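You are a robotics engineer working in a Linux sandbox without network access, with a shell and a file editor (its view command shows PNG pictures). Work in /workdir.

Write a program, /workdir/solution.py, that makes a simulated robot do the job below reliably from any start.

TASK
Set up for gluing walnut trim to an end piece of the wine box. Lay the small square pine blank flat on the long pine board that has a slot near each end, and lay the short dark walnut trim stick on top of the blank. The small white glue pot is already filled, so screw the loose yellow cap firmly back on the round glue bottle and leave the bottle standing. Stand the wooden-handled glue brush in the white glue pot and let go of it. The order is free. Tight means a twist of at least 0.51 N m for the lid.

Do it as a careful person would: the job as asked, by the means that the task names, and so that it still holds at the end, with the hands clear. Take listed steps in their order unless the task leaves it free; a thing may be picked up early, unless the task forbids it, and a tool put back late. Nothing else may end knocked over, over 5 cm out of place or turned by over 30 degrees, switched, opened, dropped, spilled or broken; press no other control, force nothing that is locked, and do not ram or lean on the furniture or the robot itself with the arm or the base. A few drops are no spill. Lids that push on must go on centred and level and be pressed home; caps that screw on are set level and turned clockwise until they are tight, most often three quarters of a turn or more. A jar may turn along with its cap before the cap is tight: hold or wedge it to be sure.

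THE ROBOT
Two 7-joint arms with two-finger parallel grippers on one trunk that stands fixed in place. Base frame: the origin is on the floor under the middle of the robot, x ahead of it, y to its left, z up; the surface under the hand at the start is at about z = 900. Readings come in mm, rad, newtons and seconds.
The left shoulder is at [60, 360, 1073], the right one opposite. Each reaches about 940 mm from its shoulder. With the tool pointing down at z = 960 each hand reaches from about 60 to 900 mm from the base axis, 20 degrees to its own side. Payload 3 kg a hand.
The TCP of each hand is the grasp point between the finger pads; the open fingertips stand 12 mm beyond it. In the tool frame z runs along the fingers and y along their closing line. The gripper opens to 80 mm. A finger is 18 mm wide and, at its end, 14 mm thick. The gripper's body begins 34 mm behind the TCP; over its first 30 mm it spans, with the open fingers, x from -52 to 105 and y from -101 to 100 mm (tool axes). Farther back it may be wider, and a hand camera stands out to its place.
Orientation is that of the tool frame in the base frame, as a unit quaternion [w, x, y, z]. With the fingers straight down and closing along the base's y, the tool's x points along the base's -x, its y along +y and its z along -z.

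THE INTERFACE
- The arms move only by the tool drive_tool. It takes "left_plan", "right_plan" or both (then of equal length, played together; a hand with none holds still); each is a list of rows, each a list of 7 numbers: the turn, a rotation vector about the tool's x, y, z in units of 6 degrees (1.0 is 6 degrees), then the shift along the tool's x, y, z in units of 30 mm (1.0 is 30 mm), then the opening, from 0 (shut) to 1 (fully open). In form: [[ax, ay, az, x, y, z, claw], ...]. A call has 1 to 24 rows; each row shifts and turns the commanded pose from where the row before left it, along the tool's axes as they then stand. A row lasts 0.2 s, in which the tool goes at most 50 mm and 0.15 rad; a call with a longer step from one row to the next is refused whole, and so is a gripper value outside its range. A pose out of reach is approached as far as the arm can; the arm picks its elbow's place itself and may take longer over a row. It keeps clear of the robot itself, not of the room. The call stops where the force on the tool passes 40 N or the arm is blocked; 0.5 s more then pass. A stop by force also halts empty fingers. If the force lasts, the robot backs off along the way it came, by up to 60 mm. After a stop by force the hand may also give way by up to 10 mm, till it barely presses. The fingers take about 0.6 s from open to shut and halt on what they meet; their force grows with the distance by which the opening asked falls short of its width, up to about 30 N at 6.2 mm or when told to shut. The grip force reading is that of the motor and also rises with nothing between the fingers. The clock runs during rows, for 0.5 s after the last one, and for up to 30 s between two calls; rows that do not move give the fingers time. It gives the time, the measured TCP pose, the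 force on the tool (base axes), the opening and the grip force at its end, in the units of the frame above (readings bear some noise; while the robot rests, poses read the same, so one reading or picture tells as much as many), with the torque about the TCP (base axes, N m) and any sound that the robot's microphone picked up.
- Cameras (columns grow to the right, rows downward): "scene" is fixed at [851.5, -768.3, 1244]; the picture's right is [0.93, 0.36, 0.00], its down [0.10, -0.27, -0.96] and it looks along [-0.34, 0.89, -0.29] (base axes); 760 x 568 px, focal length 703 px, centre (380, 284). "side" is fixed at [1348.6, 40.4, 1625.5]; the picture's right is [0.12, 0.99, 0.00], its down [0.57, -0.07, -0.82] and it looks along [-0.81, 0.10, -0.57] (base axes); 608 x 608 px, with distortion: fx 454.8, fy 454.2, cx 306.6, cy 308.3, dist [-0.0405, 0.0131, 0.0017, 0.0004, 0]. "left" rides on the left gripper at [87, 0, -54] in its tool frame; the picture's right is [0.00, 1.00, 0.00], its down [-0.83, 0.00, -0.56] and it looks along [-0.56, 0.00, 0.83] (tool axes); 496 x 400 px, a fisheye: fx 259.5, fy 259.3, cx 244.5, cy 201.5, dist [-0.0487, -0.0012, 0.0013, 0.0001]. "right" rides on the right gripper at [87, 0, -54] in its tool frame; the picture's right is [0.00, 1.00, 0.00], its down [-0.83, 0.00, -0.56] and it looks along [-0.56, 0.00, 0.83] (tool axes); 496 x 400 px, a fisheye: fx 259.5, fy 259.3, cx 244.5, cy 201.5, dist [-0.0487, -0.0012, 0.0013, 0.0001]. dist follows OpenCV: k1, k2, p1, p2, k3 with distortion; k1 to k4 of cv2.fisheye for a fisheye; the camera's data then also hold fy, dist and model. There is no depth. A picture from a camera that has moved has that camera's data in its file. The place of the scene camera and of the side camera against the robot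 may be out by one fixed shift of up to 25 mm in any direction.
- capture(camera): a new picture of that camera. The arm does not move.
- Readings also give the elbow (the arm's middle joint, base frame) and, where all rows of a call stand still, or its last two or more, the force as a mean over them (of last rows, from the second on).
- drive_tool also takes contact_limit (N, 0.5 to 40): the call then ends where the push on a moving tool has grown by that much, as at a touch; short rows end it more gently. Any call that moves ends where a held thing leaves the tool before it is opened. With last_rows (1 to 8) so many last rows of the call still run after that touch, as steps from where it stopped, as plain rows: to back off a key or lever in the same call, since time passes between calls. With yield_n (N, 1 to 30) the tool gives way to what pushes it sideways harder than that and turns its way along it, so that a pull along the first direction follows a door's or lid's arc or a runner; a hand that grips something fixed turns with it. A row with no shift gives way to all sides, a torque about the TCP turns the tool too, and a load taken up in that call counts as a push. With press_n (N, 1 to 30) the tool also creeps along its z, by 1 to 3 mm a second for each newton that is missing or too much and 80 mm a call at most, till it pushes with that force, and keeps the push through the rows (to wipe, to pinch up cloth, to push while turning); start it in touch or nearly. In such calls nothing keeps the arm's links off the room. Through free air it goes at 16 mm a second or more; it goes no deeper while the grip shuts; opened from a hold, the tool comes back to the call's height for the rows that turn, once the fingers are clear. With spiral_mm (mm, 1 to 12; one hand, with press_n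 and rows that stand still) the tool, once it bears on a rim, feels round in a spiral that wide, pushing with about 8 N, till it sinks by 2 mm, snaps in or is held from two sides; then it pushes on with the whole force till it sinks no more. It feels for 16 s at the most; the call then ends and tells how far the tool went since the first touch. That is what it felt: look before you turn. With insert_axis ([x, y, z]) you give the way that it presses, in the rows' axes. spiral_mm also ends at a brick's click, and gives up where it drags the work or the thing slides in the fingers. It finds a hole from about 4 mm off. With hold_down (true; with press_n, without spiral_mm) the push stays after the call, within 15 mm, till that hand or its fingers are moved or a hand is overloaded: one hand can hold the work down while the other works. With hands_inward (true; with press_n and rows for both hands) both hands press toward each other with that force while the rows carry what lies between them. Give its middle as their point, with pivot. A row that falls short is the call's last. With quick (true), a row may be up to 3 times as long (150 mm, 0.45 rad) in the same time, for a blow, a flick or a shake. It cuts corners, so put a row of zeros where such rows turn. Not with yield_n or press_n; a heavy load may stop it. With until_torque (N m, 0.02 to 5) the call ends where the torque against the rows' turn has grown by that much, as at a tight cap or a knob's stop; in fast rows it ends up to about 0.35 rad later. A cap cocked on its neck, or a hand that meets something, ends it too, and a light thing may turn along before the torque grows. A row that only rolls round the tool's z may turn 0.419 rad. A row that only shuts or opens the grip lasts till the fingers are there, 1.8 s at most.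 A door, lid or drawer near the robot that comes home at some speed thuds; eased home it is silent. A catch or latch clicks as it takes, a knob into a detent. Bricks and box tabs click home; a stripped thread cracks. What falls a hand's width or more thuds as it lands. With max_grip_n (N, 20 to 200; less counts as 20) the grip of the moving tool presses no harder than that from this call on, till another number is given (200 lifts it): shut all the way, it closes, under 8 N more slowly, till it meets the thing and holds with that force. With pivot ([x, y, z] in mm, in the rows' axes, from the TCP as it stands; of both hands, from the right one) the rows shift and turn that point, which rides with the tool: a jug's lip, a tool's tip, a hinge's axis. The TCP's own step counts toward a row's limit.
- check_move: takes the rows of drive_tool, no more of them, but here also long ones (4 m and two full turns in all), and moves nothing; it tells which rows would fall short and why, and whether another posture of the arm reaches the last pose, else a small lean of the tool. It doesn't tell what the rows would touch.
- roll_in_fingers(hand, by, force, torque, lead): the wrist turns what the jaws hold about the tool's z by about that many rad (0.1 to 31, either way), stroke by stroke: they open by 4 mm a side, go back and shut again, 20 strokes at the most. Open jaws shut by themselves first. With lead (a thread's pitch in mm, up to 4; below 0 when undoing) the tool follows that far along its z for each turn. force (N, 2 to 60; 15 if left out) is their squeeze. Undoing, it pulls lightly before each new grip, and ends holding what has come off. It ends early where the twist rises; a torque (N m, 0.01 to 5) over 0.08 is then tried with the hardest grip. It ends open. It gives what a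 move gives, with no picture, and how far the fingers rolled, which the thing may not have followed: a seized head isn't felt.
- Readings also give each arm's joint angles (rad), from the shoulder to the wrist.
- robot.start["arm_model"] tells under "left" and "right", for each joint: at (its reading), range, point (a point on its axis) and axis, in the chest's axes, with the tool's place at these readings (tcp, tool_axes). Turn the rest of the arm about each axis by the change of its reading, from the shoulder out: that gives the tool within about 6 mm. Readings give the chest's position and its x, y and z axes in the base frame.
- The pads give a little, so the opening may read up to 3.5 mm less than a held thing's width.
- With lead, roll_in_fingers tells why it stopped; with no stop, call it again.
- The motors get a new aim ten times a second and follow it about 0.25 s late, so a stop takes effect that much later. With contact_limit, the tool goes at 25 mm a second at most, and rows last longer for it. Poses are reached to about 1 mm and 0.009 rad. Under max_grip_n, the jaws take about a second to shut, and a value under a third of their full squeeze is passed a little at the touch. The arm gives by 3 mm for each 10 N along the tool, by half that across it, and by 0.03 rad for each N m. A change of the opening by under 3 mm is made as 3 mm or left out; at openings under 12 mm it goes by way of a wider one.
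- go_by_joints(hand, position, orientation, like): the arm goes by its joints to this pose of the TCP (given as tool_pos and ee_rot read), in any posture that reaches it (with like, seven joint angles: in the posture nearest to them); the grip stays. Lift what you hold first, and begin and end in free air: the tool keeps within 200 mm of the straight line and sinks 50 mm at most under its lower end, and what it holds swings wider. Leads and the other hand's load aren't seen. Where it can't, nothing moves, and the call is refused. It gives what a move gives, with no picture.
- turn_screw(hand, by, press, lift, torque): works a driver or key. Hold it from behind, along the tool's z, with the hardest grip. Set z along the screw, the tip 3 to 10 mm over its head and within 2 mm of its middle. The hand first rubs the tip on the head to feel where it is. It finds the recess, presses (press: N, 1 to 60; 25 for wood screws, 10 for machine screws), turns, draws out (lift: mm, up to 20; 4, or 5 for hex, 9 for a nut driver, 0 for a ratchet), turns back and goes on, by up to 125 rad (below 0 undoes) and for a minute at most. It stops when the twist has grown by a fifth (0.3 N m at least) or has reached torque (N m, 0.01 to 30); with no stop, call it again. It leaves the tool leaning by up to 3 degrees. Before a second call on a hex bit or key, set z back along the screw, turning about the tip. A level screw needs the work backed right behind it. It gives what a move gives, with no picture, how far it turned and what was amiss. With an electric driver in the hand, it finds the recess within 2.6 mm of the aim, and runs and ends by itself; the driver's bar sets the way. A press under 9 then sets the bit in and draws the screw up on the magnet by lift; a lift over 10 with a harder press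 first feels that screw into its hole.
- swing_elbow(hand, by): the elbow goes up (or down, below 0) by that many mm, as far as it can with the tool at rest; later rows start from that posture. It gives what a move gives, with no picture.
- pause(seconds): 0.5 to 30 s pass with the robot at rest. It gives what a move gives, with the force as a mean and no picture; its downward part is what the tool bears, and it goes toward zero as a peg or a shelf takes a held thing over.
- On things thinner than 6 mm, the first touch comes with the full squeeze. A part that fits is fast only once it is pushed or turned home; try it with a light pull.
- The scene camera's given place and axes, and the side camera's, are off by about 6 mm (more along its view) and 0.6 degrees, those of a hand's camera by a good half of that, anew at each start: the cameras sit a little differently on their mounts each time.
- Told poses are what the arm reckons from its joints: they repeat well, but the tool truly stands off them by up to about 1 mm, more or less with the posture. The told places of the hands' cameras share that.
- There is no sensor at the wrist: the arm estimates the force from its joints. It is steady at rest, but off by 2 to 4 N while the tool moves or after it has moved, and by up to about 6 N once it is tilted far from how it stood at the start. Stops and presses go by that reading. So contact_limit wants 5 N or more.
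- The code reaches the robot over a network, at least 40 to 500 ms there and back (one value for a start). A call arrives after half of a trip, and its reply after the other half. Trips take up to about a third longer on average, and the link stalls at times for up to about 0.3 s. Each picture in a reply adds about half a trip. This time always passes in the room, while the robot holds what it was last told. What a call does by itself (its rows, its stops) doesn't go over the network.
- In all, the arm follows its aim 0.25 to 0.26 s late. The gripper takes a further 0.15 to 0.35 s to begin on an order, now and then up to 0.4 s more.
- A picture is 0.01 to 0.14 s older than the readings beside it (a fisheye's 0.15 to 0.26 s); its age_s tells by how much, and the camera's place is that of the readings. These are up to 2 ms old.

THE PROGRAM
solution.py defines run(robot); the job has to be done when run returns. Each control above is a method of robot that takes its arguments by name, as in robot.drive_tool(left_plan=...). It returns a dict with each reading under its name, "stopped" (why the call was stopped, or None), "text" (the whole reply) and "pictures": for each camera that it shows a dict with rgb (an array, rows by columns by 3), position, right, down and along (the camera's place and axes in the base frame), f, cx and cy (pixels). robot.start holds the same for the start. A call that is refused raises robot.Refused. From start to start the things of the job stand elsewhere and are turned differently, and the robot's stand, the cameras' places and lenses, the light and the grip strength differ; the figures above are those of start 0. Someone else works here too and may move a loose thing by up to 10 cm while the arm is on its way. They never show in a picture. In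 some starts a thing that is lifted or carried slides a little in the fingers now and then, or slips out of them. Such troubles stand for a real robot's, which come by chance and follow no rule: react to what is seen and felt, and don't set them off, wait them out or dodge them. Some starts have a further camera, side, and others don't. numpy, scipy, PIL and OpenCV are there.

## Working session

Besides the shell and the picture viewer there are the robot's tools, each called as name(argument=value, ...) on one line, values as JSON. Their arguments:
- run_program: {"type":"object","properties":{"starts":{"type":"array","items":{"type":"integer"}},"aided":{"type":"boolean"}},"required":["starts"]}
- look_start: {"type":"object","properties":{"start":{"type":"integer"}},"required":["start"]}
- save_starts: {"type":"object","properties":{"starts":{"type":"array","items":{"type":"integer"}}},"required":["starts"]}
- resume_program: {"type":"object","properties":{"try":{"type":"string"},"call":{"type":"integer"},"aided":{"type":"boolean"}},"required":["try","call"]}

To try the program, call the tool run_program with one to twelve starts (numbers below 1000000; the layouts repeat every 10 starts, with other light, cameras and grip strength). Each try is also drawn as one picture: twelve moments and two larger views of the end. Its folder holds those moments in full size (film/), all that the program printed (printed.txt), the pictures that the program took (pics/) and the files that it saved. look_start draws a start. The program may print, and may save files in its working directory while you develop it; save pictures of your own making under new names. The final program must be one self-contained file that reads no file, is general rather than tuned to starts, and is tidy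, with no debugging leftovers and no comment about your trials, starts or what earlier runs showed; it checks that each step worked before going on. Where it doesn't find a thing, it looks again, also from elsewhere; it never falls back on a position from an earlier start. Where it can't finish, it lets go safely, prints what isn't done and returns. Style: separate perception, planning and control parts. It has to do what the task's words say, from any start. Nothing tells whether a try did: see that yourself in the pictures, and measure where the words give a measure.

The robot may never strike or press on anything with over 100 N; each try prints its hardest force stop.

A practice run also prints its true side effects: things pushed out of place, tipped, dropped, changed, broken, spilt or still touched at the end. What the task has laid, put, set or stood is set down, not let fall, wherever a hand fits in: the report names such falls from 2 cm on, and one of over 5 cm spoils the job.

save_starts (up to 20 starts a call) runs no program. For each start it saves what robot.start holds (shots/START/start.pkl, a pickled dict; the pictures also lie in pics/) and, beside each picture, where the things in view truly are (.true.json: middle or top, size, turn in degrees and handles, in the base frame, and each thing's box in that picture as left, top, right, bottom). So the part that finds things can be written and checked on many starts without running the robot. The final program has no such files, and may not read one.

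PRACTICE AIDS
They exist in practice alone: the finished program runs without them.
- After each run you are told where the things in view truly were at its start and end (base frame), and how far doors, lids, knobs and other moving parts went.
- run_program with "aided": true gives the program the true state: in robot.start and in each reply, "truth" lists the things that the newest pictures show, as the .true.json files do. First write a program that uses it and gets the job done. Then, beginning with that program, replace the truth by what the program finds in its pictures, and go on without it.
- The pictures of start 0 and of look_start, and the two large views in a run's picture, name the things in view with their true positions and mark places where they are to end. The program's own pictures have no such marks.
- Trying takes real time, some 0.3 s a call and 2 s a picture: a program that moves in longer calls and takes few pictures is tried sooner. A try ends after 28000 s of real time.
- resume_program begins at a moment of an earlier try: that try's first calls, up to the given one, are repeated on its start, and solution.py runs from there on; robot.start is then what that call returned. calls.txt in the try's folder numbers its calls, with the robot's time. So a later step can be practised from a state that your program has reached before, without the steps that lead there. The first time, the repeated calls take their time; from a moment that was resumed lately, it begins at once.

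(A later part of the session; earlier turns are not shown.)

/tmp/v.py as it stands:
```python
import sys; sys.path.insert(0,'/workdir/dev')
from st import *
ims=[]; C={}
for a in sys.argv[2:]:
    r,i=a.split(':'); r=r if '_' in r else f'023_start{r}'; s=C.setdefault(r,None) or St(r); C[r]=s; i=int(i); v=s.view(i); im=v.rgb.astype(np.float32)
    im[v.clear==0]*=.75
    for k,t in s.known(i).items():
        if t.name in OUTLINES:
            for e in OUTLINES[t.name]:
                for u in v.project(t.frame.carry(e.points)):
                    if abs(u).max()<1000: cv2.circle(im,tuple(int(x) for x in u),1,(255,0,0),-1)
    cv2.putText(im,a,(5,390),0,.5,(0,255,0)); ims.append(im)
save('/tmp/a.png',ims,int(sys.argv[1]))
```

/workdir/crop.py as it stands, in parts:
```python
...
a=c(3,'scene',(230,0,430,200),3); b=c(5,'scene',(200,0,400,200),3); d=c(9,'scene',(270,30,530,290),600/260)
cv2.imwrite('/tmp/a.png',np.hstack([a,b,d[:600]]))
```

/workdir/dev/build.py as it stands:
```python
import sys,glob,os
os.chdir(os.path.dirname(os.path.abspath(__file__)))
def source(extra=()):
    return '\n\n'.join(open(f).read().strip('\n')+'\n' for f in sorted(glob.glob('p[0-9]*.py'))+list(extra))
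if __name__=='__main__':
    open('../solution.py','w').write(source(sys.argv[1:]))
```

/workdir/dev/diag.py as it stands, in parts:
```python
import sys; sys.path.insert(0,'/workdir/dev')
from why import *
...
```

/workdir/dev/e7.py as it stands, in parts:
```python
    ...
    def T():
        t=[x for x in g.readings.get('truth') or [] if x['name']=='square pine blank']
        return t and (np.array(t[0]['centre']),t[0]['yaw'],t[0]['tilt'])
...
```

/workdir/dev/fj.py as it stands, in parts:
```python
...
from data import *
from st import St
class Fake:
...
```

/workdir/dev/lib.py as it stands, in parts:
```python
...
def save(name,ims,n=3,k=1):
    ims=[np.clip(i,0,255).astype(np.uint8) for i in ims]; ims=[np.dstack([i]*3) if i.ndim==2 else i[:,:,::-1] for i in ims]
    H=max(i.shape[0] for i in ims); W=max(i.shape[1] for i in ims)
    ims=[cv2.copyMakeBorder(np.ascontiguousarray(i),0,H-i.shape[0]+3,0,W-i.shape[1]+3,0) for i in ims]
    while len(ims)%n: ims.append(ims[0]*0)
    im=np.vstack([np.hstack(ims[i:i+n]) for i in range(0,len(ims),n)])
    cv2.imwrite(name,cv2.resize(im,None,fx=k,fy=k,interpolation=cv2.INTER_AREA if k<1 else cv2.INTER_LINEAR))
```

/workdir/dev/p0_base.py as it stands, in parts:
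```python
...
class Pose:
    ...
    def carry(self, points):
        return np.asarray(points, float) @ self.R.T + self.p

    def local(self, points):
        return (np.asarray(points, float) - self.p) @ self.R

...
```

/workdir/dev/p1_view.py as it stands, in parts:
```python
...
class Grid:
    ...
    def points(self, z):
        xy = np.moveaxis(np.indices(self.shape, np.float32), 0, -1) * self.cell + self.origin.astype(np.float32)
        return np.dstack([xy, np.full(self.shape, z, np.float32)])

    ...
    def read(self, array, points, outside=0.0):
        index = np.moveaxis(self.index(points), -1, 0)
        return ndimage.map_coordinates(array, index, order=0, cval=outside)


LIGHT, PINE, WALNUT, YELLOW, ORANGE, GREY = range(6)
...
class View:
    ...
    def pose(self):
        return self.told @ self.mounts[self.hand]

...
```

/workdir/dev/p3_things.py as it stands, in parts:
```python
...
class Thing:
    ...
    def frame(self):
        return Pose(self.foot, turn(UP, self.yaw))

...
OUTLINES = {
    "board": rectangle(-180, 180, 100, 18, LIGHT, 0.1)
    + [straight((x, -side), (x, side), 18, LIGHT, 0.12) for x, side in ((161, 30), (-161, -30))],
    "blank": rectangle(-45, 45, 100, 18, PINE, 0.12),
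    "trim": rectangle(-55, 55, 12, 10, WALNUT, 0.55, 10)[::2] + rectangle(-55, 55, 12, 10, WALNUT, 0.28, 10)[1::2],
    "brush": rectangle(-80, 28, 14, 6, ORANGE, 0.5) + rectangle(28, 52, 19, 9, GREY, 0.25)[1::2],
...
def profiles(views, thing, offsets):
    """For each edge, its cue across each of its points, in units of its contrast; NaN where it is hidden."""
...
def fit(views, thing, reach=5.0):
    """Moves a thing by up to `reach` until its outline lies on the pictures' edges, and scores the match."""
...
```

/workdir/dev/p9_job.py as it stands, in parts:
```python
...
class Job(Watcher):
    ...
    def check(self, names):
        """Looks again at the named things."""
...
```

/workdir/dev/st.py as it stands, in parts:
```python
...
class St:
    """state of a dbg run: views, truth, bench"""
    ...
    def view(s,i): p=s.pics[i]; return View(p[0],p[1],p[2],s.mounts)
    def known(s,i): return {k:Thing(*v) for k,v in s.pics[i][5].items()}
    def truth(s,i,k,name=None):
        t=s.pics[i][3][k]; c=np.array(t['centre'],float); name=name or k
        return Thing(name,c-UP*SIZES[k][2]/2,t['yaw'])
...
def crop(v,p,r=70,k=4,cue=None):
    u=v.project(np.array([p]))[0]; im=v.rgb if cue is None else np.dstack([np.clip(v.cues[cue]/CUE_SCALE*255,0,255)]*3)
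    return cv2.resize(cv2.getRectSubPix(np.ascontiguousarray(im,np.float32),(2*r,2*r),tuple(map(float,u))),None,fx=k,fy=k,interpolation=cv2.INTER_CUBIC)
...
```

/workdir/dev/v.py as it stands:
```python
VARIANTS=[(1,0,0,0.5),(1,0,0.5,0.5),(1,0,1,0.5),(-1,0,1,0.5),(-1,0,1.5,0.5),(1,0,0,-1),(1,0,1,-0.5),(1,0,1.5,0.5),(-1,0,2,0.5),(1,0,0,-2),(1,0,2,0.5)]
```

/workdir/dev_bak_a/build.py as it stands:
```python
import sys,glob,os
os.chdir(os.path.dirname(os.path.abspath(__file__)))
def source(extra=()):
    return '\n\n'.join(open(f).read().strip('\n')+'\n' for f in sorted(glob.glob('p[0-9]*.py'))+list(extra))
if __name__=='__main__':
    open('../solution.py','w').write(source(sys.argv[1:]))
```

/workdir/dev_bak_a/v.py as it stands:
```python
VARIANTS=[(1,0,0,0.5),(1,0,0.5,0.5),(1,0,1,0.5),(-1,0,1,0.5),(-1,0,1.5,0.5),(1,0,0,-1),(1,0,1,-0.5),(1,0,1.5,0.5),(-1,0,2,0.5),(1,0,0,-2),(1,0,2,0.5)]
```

```bash
cd /workdir/runs; for f in 01[23]_*/log.txt 02[34]_*/log.txt; do n=$(grep -c "  grip " $f); s=$(grep -c "held thing left" $f); echo "$f grips $n left $s"; grep "INHAND" $f | cut -c1-130 | awk '{print "      "$0}' | grep -v "blank moved \[ *-\?[01]\.[0-9]* *-\?[01]\.[0-9]* *-\?[01]\.[0-9]* *\]" | head -6; done
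```

```text
012_start20/log.txt grips 2 left 0
012_start23/log.txt grips 2 left 0
013_start20/log.txt grips 4 left 0
013_start23/log.txt grips 5 left 0
013_start25/log.txt grips 5 left 0
013_start27/log.txt grips 5 left 0
013_start28/log.txt grips 2 left 0
023_start30/log.txt grips 6 left 2
       882.5    INHAND brush moved [-1.8 -1.1  1.7] tilt off 0.1 [651.0, 523.0, 1042.0] 160.0 80
       896.0    INHAND brush moved [ 1.5  1.3 -1.7] tilt off 0.1 [499.0, 424.0, 967.0] 88.0 0
       971.8    INHAND brush moved [15.  33.2 74.9] tilt off 11.1 [544.0, 417.0, 905.0] 104.0 0
023_start31/log.txt grips 3 left 0
023_start32/log.txt grips 3 left 0
       354.4    INHAND bottle moved [-1.9 -1.8  4.8] tilt off -0.5 [586.0, 235.0, 1026.0] -135.0 1
       373.3    INHAND bottle moved [-0.3  0.4  5.5] tilt off 0.2 [123.0, 583.0, 1021.0] -135.0 0
023_start33/log.txt grips 5 left 0
023_start34/log.txt grips 4 left 0
023_start35/log.txt grips 5 left 0
       717.5    INHAND blank moved [ 0.5 -2.1  0.6] tilt off 2.3 [743.0, -133.0, 953.0] -160.0 39
023_start36/log.txt grips 11 left 0
023_start37/log.txt grips 0 left 0
023_start38/log.txt grips 5 left 0
       586.9    INHAND blank moved [ 0.9 -1.3 -2. ] tilt off -0.8 [760.0, -162.0, 1149.0] 11.0 46
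       733.7    INHAND brush moved [ 2.  -0.   1.3] tilt off -0.1 [534.0, 178.0, 1040.0] 61.0 90
023_start39/log.txt grips 8 left 0
      1228.3    INHAND blank moved [-0.1 -2.   1.5] tilt off 1.6 [734.0, -170.0, 957.0] -90.0 40
024_start40/log.txt grips 5 left 0
       778.5    INHAND brush moved [ 1.6  1.5 -0.3] tilt off 0.2 [748.0, 517.0, 986.0] -68.0 90
       793.7    INHAND brush moved [ 1.4 -1.  -4.2] tilt off -2.9 [744.0, 520.0, 984.0] -41.0 93
       795.5    INHAND brush moved [  3.2  -0.3 -12.4] tilt off -12.9 [734.0, 528.0, 983.0] -40.0 103
024_start41/log.txt grips 0 left 0
024_start42/log.txt grips 7 left 4
       381.7    INHAND bottle moved [-0.7  0.3  6.4] tilt off 0.3 [339.0, 402.0, 1026.0] -135.0 0
       393.9    INHAND bottle moved [-0.4  0.7 -3.5] tilt off 0.4 [555.0, 220.0, 984.0] -135.0 0
       408.4    INHAND bottle moved [ 1.7 -1.5 -0.6] tilt off 0.3 [126.0, 583.0, 984.0] -135.0 0
       498.4    INHAND bottle moved [-2.5  0.1 -1.5] tilt off 0.5 [555.0, 221.0, 984.0] -135.0 0
       838.0    INHAND bottle moved [1.9 1.9 0.4] tilt off 0.2 [123.0, 582.0, 984.0] -133.0 0
024_start43/log.txt grips 5 left 0
       613.1    INHAND blank moved [ 0.3 -2.4  0.3] tilt off 2.7 [790.0, 81.0, 953.0] -85.0 39
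       748.9    INHAND brush moved [-1.5  1.6  1.3] tilt off -0.2 [835.0, 333.0, 1040.0] 71.0 90
024_start44/log.txt grips 7 left 0
      1147.4    INHAND brush moved [-3.   0.6  2.3] tilt off -0.6 [741.0, 142.0, 1038.0] 76.0 91
      1156.9    INHAND brush moved [ 1.6 -0.4  2.3] tilt off -3.6 [492.0, 331.0, 1021.0] -107.0 4
      1159.6    INHAND brush moved [-2.2 -0.3 -3.5] tilt off 0.4 [492.0, 329.0, 906.0] -107.0 0
024_start45/log.txt grips 3 left 0
024_start46/log.txt grips 7 left 0
       730.3    INHAND trim moved [-0.1 -0.4  2.3] tilt off 0.4 [739.0, -67.0, 952.0] 0.0 0
       733.8    INHAND trim moved [ 0.2 -0.5 17. ] tilt off 0.3 [740.0, -66.0, 923.0] 0.0 0
024_start47/log.txt grips 5 left 0
024_start48/log.txt grips 5 left 2
       888.3    INHAND blank moved [-0.9  0.3  7. ] tilt off 0.2 [579.0, -226.0, 969.0] 87.0 45
      1034.6    INHAND blank moved [-13.5  -2.6  74.2] tilt off -131.8 [624.0, -208.0, 921.0] 76.0 177
      1036.2    INHAND blank moved [0.6 3.2 5. ] tilt off -127.8 [625.0, -209.0, 915.0] 75.0 173
      1076.9    INHAND brush moved [-0.6 -0.3  2.2] tilt off -1.8 [517.0, 207.0, 955.0] -54.0 17
024_start49/log.txt grips 4 left 0
       603.9    INHAND brush moved [1.  2.  0.2] tilt off 0.2 [827.0, 26.0, 1041.0] -36.0 90
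024_start52/log.txt grips 0 left 0
```

```bash
cd /workdir/runs; for f in 02[34]_*/log.txt; do grep -q " ease " $f || continue; echo "$f $(grep 'standing' $f | tail -1 | cut -c10-80) $(grep 'grip brush' $f | tail -1 | cut -c10-)"; grep -A6 " touch " $f | tail -7 | grep -v "at away\|==" | sed "s/'name': 'glue brush', //; s/'size': \[160.0, 19.0, 11.0\], //" | cut -c8-200; done
```

```text
023_start33/log.txt begin left c2.4 standing (0, 0, 36.0, -50) 120 60 0 grip brush 13.1 39.1
  touch -3.4 gap [3.47, 0.26]
  ease p=[ 831.3  336.3 1032.2] w=13.1 F=[-4.6, 1.8, -1.4] {'centre': [835.0, 329.0, 986.0], 'yaw': -28.0, 'tilt': 90, 'foot_top_z': [905.0, 1066.0]}
  eased {'centre': [835.0, 329.0, 984.0], 'yaw': -26.0, 'tilt': 90, 'foot_top_z': [904.0, 1065.0]}
   truth brush [835.0, 329.0, 984.0] -26.0 90
023_start34/log.txt begin left c5.7 standing (0, -20, 36.0, -66) 260 120 0 grip brush 13.1 30.9
  touch -3.0 gap [3.0, 0.41]
  ease p=[ 750.1  199.4 1048.2] w=13.1 F=[-1.7, -1.7, 1.0] {'centre': [752.0, 209.0, 985.0], 'yaw': -106.0, 'tilt': 90, 'foot_top_z': [905.0, 1065.0]}
  eased {'centre': [752.0, 209.0, 985.0], 'yaw': -107.0, 'tilt': 90, 'foot_top_z': [904.0, 1065.0]}
   truth brush [752.0, 209.0, 985.0] -107.0 90
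023_start35/log.txt begin left c1.1 standing (0, 0, 36.0, -50) 120 24 0 grip brush 13.2 32.3
  touch -1.3 gap [1.37, 0.17]
  ease p=[ 755.4  172.  1033.7] w=13.2 F=[1.2, -5.5, -0.1] {'centre': [759.0, 166.0, 985.0], 'yaw': 23.0, 'tilt': 90, 'foot_top_z': [905.0, 1065.0]}
  eased {'centre': [759.0, 165.0, 984.0], 'yaw': 19.0, 'tilt': 90, 'foot_top_z': [904.0, 1065.0]}
   truth brush [759.0, 165.0, 984.0] 19.0 90
023_start38/log.txt begin left c1.2 standing (0, -10, 36.0, -50) 240 24 0 grip brush 13.1 36.1
  touch -1.7 gap [1.71, 0.34]
  ease p=[ 563.2  229.2 1033.8] w=13.1 F=[2.0, -0.3, 0.6] {'centre': [568.0, 238.0, 986.0], 'yaw': 98.0, 'tilt': 90, 'foot_top_z': [905.0, 1066.0]}
  eased {'centre': [568.0, 238.0, 985.0], 'yaw': 98.0, 'tilt': 90, 'foot_top_z': [904.0, 1065.0]}
   truth brush [568.0, 238.0, 985.0] 98.0 90
023_start39/log.txt begin left c1.2 standing (0, 0, 36.0, -50) 100 24 0 grip brush 13.0 39.8
  touch -2.1 gap [2.11, 0.47]
  ease p=[ 837.6  -34.2 1033.1] w=13.0 F=[4.4, -1.7, -3.0] {'centre': [839.0, -42.0, 985.0], 'yaw': -23.0, 'tilt': 90, 'foot_top_z': [905.0, 1066.0]}
  eased {'centre': [839.0, -42.0, 985.0], 'yaw': -17.0, 'tilt': 90, 'foot_top_z': [904.0, 1065.0]}
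   truth brush [839.0, -42.0, 985.0] -17.0 90
024_start40/log.txt begin left c1.0 standing (180, 10, 36.0, -50) 140 grip brush 13.0 43.6
  touch 1.9 gap [1.92, 0.27]
  ease p=[ 741.5  523.  1036.9] w=13.0 F=[-0.7, -2.3, -2.3] {'centre': [748.0, 517.0, 985.0], 'yaw': -94.0, 'tilt': 90, 'foot_top_z': [905.0, 1066.0]}
   INHAND brush moved [ 1.4 -1.  -4.2] tilt off -2.9 [744.0, 520.0, 984.0] -41.0 93
   INHAND brush moved [  3.2  -0.3 -12.4] tilt off -12.9 [734.0, 528.0, 983.0] -40.0 103
  eased {'centre': [734.0, 528.0, 983.0], 'yaw': -40.0, 'tilt': 103, 'foot_top_z': [904.0, 1063.0]}
   truth brush [734.0, 528.0, 983.0] -40.0 103
   truth brush [702.0, 549.0, 938.0] -40.0 158
024_start43/log.txt begin left c2.9 standing (0, -10, 36.0, -50) 100 50 0 grip brush 13.2 33.7
  touch -2.7 gap [2.71, 0.37]
  ease p=[ 832.9  341.3 1032.8] w=13.2 F=[-1.2, -0.1, 0.5] {'centre': [834.0, 333.0, 986.0], 'yaw': -97.0, 'tilt': 90, 'foot_top_z': [906.0, 1066.0]}
  eased {'centre': [834.0, 332.0, 985.0], 'yaw': -98.0, 'tilt': 90, 'foot_top_z': [904.0, 1065.0]}
   truth brush [834.0, 332.0, 985.0] -98.0 90
024_start44/log.txt begin right c1.6 standing (180, 0, 36.0, -50) 260 grip brush 13.2 35.7
  touch -0.2 gap [0.52, 0.13]
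  ease p=[ 747.8  185.5 1034.7] w=13.2 F=[-2.0, -2.0, -1.8] {'centre': [749.0, 194.0, 985.0], 'yaw': 39.0, 'tilt': 90, 'foot_top_z': [905.0, 1065.0]}
  eased {'centre': [750.0, 194.0, 985.0], 'yaw': 36.0, 'tilt': 90, 'foot_top_z': [904.0, 1065.0]}
   truth brush [750.0, 194.0, 985.0] 36.0 90
024_start45/log.txt begin left c1.1 standing (0, 0, 36.0, -50) 100 grip brush 13.1 32.1
  touch -2.6 gap [2.85, 0.19]
  ease p=[ 757.3  171.9 1032.8] w=13.1 F=[2.3, 2.5, -1.2] {'centre': [759.0, 164.0, 985.0], 'yaw': 11.0, 'tilt': 90, 'foot_top_z': [905.0, 1066.0]}
  eased {'centre': [759.0, 164.0, 984.0], 'yaw': 175.0, 'tilt': 90, 'foot_top_z': [904.0, 1064.0]}
   truth brush [759.0, 164.0, 984.0] 175.0 90
024_start46/log.txt begin left c1.6 standing (0, 0, 36.0, -50) 140 50 0 grip brush 13.3 38.2
  touch -1.8 gap [1.84, 0.2]
  ease p=[ 755.6  373.1 1033. ] w=13.3 F=[0.8, 4.8, -2.2] {'centre': [761.0, 368.0, 985.0], 'yaw': -53.0, 'tilt': 90, 'foot_top_z': [905.0, 1065.0]}
  eased {'centre': [761.0, 368.0, 985.0], 'yaw': -52.0, 'tilt': 90, 'foot_top_z': [904.0, 1065.0]}
   truth brush [761.0, 368.0, 985.0] -52.0 90
024_start47/log.txt begin left c4.3 standing (180, 0, 25.0, -25) 120 grip brush 13.3 28.0
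  touch -0.1 gap [0.8, 0.56]
  ease p=[ 729.6  279.6 1009.7] w=13.3 F=[-2.9, 5.0, -2.2] {'centre': [733.0, 273.0, 985.0], 'yaw': -65.0, 'tilt': 91, 'foot_top_z': [905.0, 1065.0]}
  eased {'centre': [733.0, 272.0, 984.0], 'yaw': 32.0, 'tilt': 90, 'foot_top_z': [904.0, 1064.0]}
   truth brush [733.0, 272.0, 984.0] 32.0 90
024_start48/log.txt begin left c1.2 standing (0, 0, 36.0, -50) 240 grip brush 13.2 38.4
  touch -0.9 gap [0.91, 0.24]
  ease p=[ 564.1  230.4 1034.2] w=13.2 F=[-0.1, -1.1, -3.3] {'centre': [569.0, 239.0, 985.0], 'yaw': 67.0, 'tilt': 92, 'foot_top_z': [905.0, 1066.0]}
  eased {'centre': [569.0, 239.0, 985.0], 'yaw': 66.0, 'tilt': 93, 'foot_top_z': [904.0, 1065.0]}
   truth brush [569.0, 239.0, 985.0] 66.0 93
024_start49/log.txt begin left c1.5 standing (0, 0, 36.0, -50) 100 grip brush 13.1 31.7
  touch -3.6 gap [3.68, 0.55]
  ease p=[ 835.1  -17.2 1031.3] w=13.1 F=[0.6, 2.2, 3.2] {'centre': [836.0, -26.0, 985.0], 'yaw': -115.0, 'tilt': 90, 'foot_top_z': [905.0, 1065.0]}
  eased {'centre': [836.0, -26.0, 985.0], 'yaw': -113.0, 'tilt': 90, 'foot_top_z': [904.0, 1065.0]}
   truth brush [836.0, -26.0, 985.0] -113.0 90
```

```bash
cd /workdir/dev; grep -B9 -A3 "INHAND trim" ../runs/024_start46/log.txt | cut -c1-140 | head -24; cat > /tmp/t.py <<'E'
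import sys; sys.path.insert(0,'/workdir/dev')
from fj import *
import re
ims=[]
for r in sorted(glob.glob('/workdir/runs/02[34]_*/state.pkl')):
    r=r.split('/')[-2]; log=open(f'/workdir/runs/{r}/log.txt').read(); m=re.findall(r'watch pic (\d+) brush',log)
    if not m: continue
    s=St(r); i=int(m[0]); v=s.view(i); T=s.truth(i,'brush'); K=fit([v],s.known(i)['brush']); T=replace(T,yaw=K.yaw)
    off=np.arange(-6,6.01,.25); P=profiles([v],T,off); e=[]
    for p in P:
        g=-ndimage.gaussian_filter1d(np.nanmean(p,0),3,order=1); e.append(off[np.nan_to_num(g).argmax()] if np.isfinite(g).any() else np.nan)
    print(r,'cam',T.frame.local(v.pose.p).round(),'err',T.frame.local(K.foot)[:2],'edges',e)
    if len(ims)<6:
        im=v.rgb.copy(); ims.append(crop(v,T.foot,150,1.6))
save('/tmp/a.png',ims,3)
E
OMP_NUM_THREADS=1 timeout 550 python3 /tmp/t.py 2>&1 | grep -v Warn | sed 's/np.float64//g'
```

```text
 687.9 == transfer ['trim'] call 373 pic 53 real 706
 701.1   begin right c1.3 moving  (0, 0, 34.0, 0)  50 0
 705.0   at hover p=[ 500.5 -110.   988.8] w=79.6 F=[-1.3, -1.7, 2.3]
 706.2   watch pic 54 trim [ 500.  -110.8  900. ] 127 s0.85 err [0.  0.2] -0
 710.0   at above p=[ 499.6 -110.7  943.5] w=33.9 F=[-1.1, -0.8, 1.7]
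 716.8   at grip p=[ 499.5 -111.6  913.4] w=33.9 F=[0.6, 0.2, -0.1]
 718.1   grip trim 10.9 37.6
 724.7   at over p=[741.3  34.8 999.3] w=10.9 F=[-1.6, -0.5, -1.0]
 726.0   NOTED pic 56 blank [739.2 -66.4 918. ] 180 s0.87 err [  -1.8 -101.4] -89
 730.3    INHAND trim moved [-0.1 -0.4  2.3] tilt off 0.4 [739.0, -67.0, 952.0] 0.0 0
 732.1   at set p=[739.6 -66.4 949.3] w=10.9 F=[-0.2, -0.7, 0.9]
 733.8    INHAND trim moved [ 0.2 -0.5 17. ] tilt off 0.3 [740.0, -66.0, 923.0] 0.0 0
 735.1    truth trim [740.0, -66.0, 923.0] 0.0 0
 736.6   at away p=[ 739.1  -66.1 1000.1] w=33.9 F=[-0.9, -0.9, 0.9]
 741.7 == inspect ['blank', 'trim'] call 405 pic 57 real 734
023_start30 cam [ 14.  -3. 159.] err [-0.1  0.1] edges [(0.0), (0.0), (0.5), (1.5), (0.25), (-1.0)]
Traceback (most recent call last):
  File "/tmp/t.py", line 14, in <module>
    im=v.rgb.copy(); ims.append(crop(v,T.foot,150,1.6))
                                ^^^^
NameError: name 'crop' is not defined
```

View /tmp/a.png

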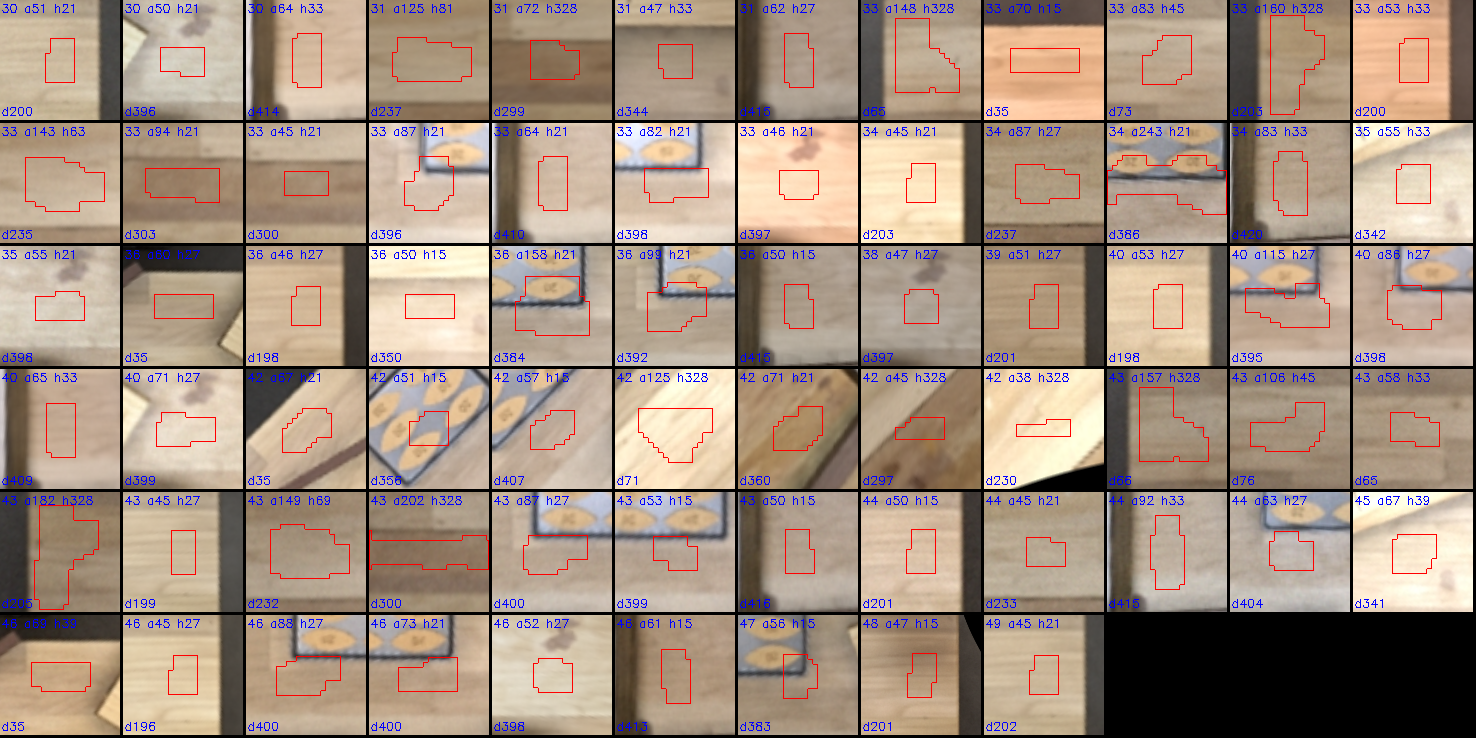

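```bash
cd /workdir/dev; sed -i 's/^from st import St/from st import St, crop, edge_scores/' fj.py; OMP_NUM_THREADS=1 timeout 550 python3 /tmp/t.py 2>&1 | grep -v Warn | sed 's/np.float64//g'; cp /tmp/a.png /tmp/b.png; python3 /tmp/v.py 3 024_start46:56 024_start46:57 024_start46:58; grep -h "blank \[.* 918" ../runs/02[34]*/log.txt | grep -o "s[01]\.[0-9]*" | sort | tr '\n' ' '
```

```text
023_start30 cam [ 14.  -3. 159.] err [-0.1  0.1] edges [(0.0), (0.0), (0.5), (1.5), (0.25), (-1.0)]
023_start33 cam [-136.   -1.  145.] err [ 3.1 -0.4] edges [(0.5), (5.0), (-0.25), (-2.25), (3.0), (-4.25)]
023_start34 cam [-190.   -2.  103.] err [2.7 0.3] edges [(-0.5), (4.75), (0.25), (-2.75), (2.25), (-3.0)]
023_start35 cam [-137.    2.  143.] err [2.6 1.2] edges [(-1.25), (4.5), (1.25), (-2.0), (3.5), (-2.75)]
023_start36 cam [ 16.  -1. 161.] err [0.9 0.6] edges [(-0.5), (1.25), (0.75), (1.25), (1.5), (-2.0)]
023_start38 cam [-156.    5.  125.] err [0.8 0.8] edges [(-0.75), (3.0), (1.0), (-0.5), (1.5), (-0.75)]
023_start39 cam [-144.    6.  147.] err [1.5 0.2] edges [(-0.25), (4.75), (0.0), (-1.0), (2.25), (-2.75)]
024_start40 cam [ 15.  -2. 160.] err [-0.1 -1.6] edges [(2.0), (0.0), (-1.25), (1.75), (0.5), (-1.0)]
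024_start43 cam [-152.    7.  122.] err [3.6 1.6] edges [(-1.5), (5.0), (1.5), (-2.75), (4.5), (-4.25)]
024_start44 cam [-185.    3.  102.] err [4.4 1.2] edges [(-1.25), (5.25), (1.25), (-4.25), (4.75), (-4.25)]
024_start45 cam [-134.    1.  144.] err [2.3 0.7] edges [(-0.75), (4.5), (0.75), (-1.5), (3.0), (-2.75)]
024_start46 cam [-130.    0.  144.] err [3. 0.] edges [(0.25), (5.25), (0.25), (-2.0), (3.0), (-4.25)]
024_start47 cam [ 63.   0. 144.] err [ 0.4 -0.6] edges [(0.75), (-0.5), (-0.75), (2.5), (1.0), (-1.75)]
024_start48 cam [-137.    2.  143.] err [1.8 0.5] edges [(-0.5), (3.75), (0.5), (-1.0), (2.75), (-2.25)]
024_start49 cam [-137.    1.  149.] err [2.9 1.1] edges [(-1.25), (4.75), (1.0), (-2.25), (3.75), (-3.75)]
s0.74 s0.76 s0.77 s0.77 s0.78 s0.80 s0.84 s0.85 s0.85 s0.87 s0.88 s0.91 s0.91 s0.91 s0.92 s0.93 s0.93 s0.94 s0.95 s0.95 s0.95 s0.96 s0.97 s0.97 s0.97 s0.97 s0.98 s0.98 s0.98 s0.99 s0.99 s1.00 s1.00 s1.00 s1.00 s1.00 
```

View /tmp/a.png

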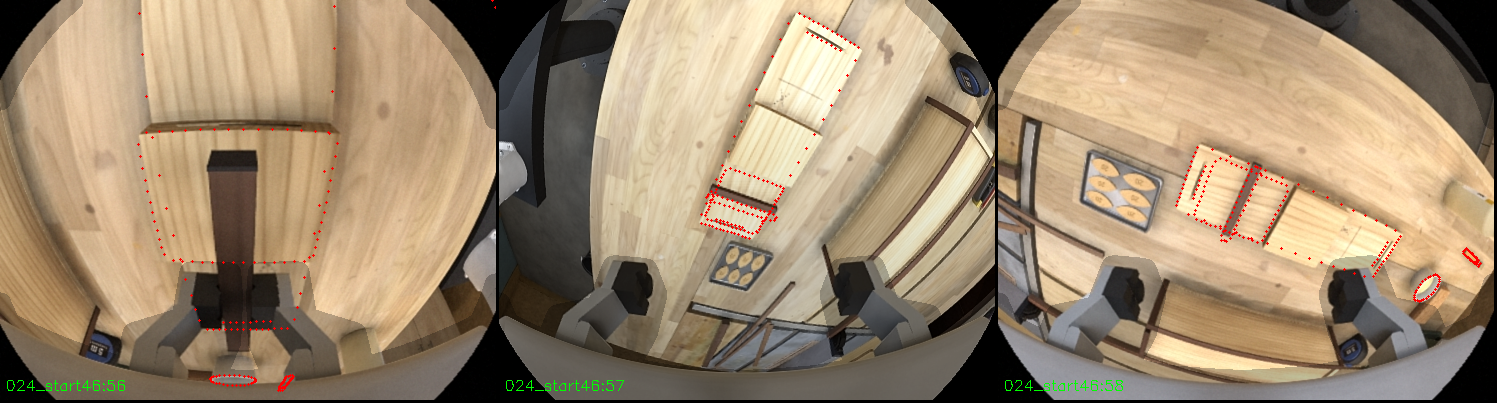

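View /tmp/b.png

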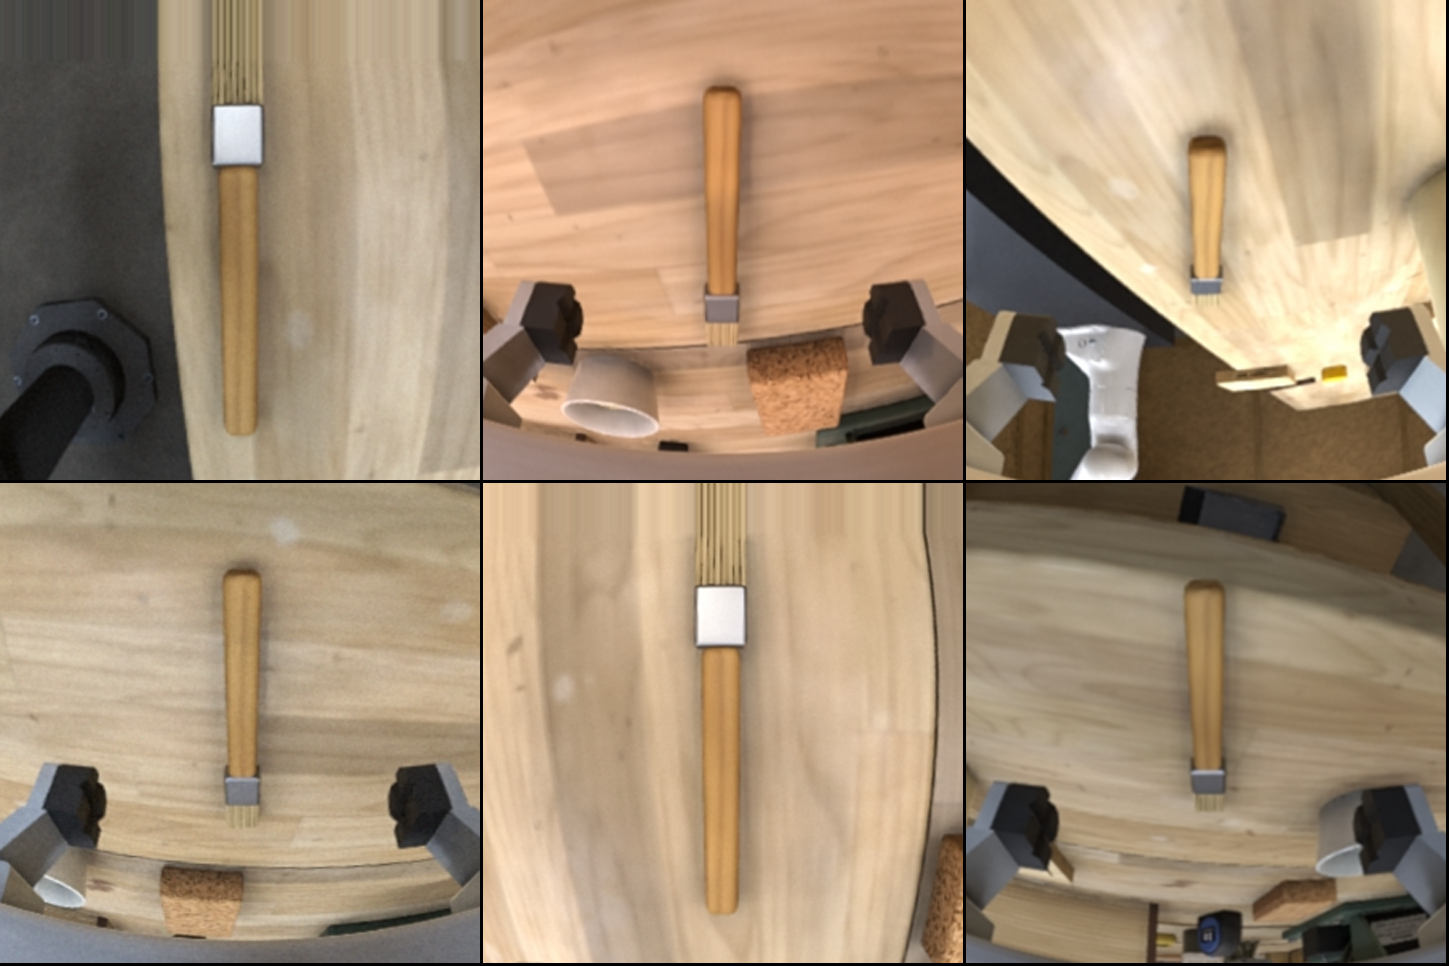

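```bash
cd /workdir/dev; ls -lt | head -8; grep -n "CUE_SCALE\|distance_field" p*.py | head
```

```text
total 228
-rw-r--r-- 1 agent agent  1268 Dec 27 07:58 fj.py
-rw-r--r-- 1 agent agent  1114 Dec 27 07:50 diag.py
-rw-r--r-- 1 agent agent  1367 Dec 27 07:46 e7.py
-rw-r--r-- 1 agent agent  1425 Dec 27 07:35 st.py
-rw-r--r-- 1 agent agent 13471 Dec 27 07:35 p5_plan.py
-rw-r--r-- 1 agent agent  9158 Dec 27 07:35 p1_view.py
-rw-r--r-- 1 agent agent  5762 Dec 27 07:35 p2_bench.py
p1_view.py:42:CUE_SCALE = 2048
p1_view.py:76:        self.cues = (colour_cues(self.rgb.astype(np.float32), self.clear > 0) * CUE_SCALE).astype(np.int16)
p1_view.py:115:        image, scale = (self.rgb, 1) if cue is None else (self.cues[cue], CUE_SCALE)
p5_plan.py:10:def distance_field(heights, cell, levels):
p5_plan.py:35:            self.field = distance_field(self.clutter, bench.grid.cell, np.arange(BENCH + 5, TALLEST + 60, 10.0))
```

```bash
cd /workdir/dev
cat > /tmp/t.py <<'E'
import sys; sys.path.insert(0,'/workdir/dev')
from fj import *
rows=[]
for r in sorted(glob.glob('/workdir/runs/02[34]_*/state.pkl')):
    r=r.split('/')[-2]; s=St(r)
    for i,p in enumerate(s.pics):
        t=p[3].get('blank')
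        if not t or t['tilt'] or abs(t['centre'][2]-927)>1: continue
        if np.linalg.norm((np.array(p[1]['position'])-t['centre'])[:2])>260: continue
        v=s.view(i); T=fit([v],s.truth(i,'blank'),1.5); B=s.truth(i,'board')
        for e,pr in zip(OUTLINES['blank'],profiles([v],T,np.array([-2.2,2.2]))):
            st=(pr[:,0]-pr[:,1]); 
            if np.isfinite(st).sum()<6: continue
            n=T.frame.R@e.normals[0]; ray=v.pose.p-T.frame.carry(e.points.mean(0))
            rows.append((abs(n@B.frame.R[:,0])>.7, ray@n/ray[2], np.nanmean(np.clip(st,-.5,1)), np.nanmedian(st)))
R=np.array(rows,float); np.set_printoptions(precision=2)
for across in (1,0):
  for lo,hi in ((-9,-.5),(-.5,-.2),(-.2,0),(0,.15),(.15,.3),(.3,.6),(.6,9)):
    m=(R[:,0]==across)&(R[:,1]>lo)&(R[:,1]<=hi)
    if m.any(): print('across' if across else 'along',lo,hi,m.sum(),np.percentile(R[m,2],[0,10,50,90]),np.percentile(R[m,3],[10,50,90]))
E
OMP_NUM_THREADS=1 timeout 550 python3 /tmp/t.py 2>&1 | grep -v Warn
```

```text
across -9 -0.5 85 [0.05 0.23 0.45 0.8 ] [0.23 0.45 0.86]
across -0.5 -0.2 81 [0.05 0.41 0.86 1.  ] [0.43 0.98 1.42]
across -0.2 0 72 [0.36 0.63 0.95 1.  ] [0.72 1.3  2.06]
across 0 0.15 14 [0.85 0.91 1.   1.  ] [1.28 2.15 2.89]
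across 0.15 0.3 57 [0.54 0.77 1.   1.  ] [0.93 1.78 3.  ]
across 0.3 0.6 48 [0.4  0.51 0.95 1.  ] [0.53 1.6  2.57]
across 0.6 9 16 [-0.29  0.06  0.69  1.  ] [0.05 0.7  2.55]
along -9 -0.5 74 [0.42 0.62 0.87 1.  ] [0.66 1.03 1.83]
along -0.5 -0.2 102 [0.22 0.79 0.99 1.  ] [0.96 1.69 2.38]
along -0.2 0 67 [0.22 0.86 1.   1.  ] [1.9  3.05 3.86]
along 0 0.15 39 [0.7  0.93 1.   1.  ] [1.75 2.28 3.57]
along 0.15 0.3 37 [0.81 0.88 0.99 1.  ] [1.2  1.55 2.2 ]
along 0.3 0.6 46 [-0.35  0.27  0.84  0.99] [0.15 0.98 1.9 ]
along 0.6 9 8 [0.48 0.55 0.88 1.  ] [0.54 1.15 1.92]
```

```bash
cd /workdir; wc -l dev/p*.py dev/dbg.py dev/build.py
```

```text
   113 dev/p0_base.py
   190 dev/p1_view.py
   114 dev/p2_bench.py
   219 dev/p3_things.py
   141 dev/p4_body.py
   269 dev/p5_plan.py
   298 dev/p6_ways.py
   120 dev/p7_rig.py
   283 dev/p8_worker.py
   341 dev/p9_job.py
    76 dev/dbg.py
     6 dev/build.py
  2170 total
```

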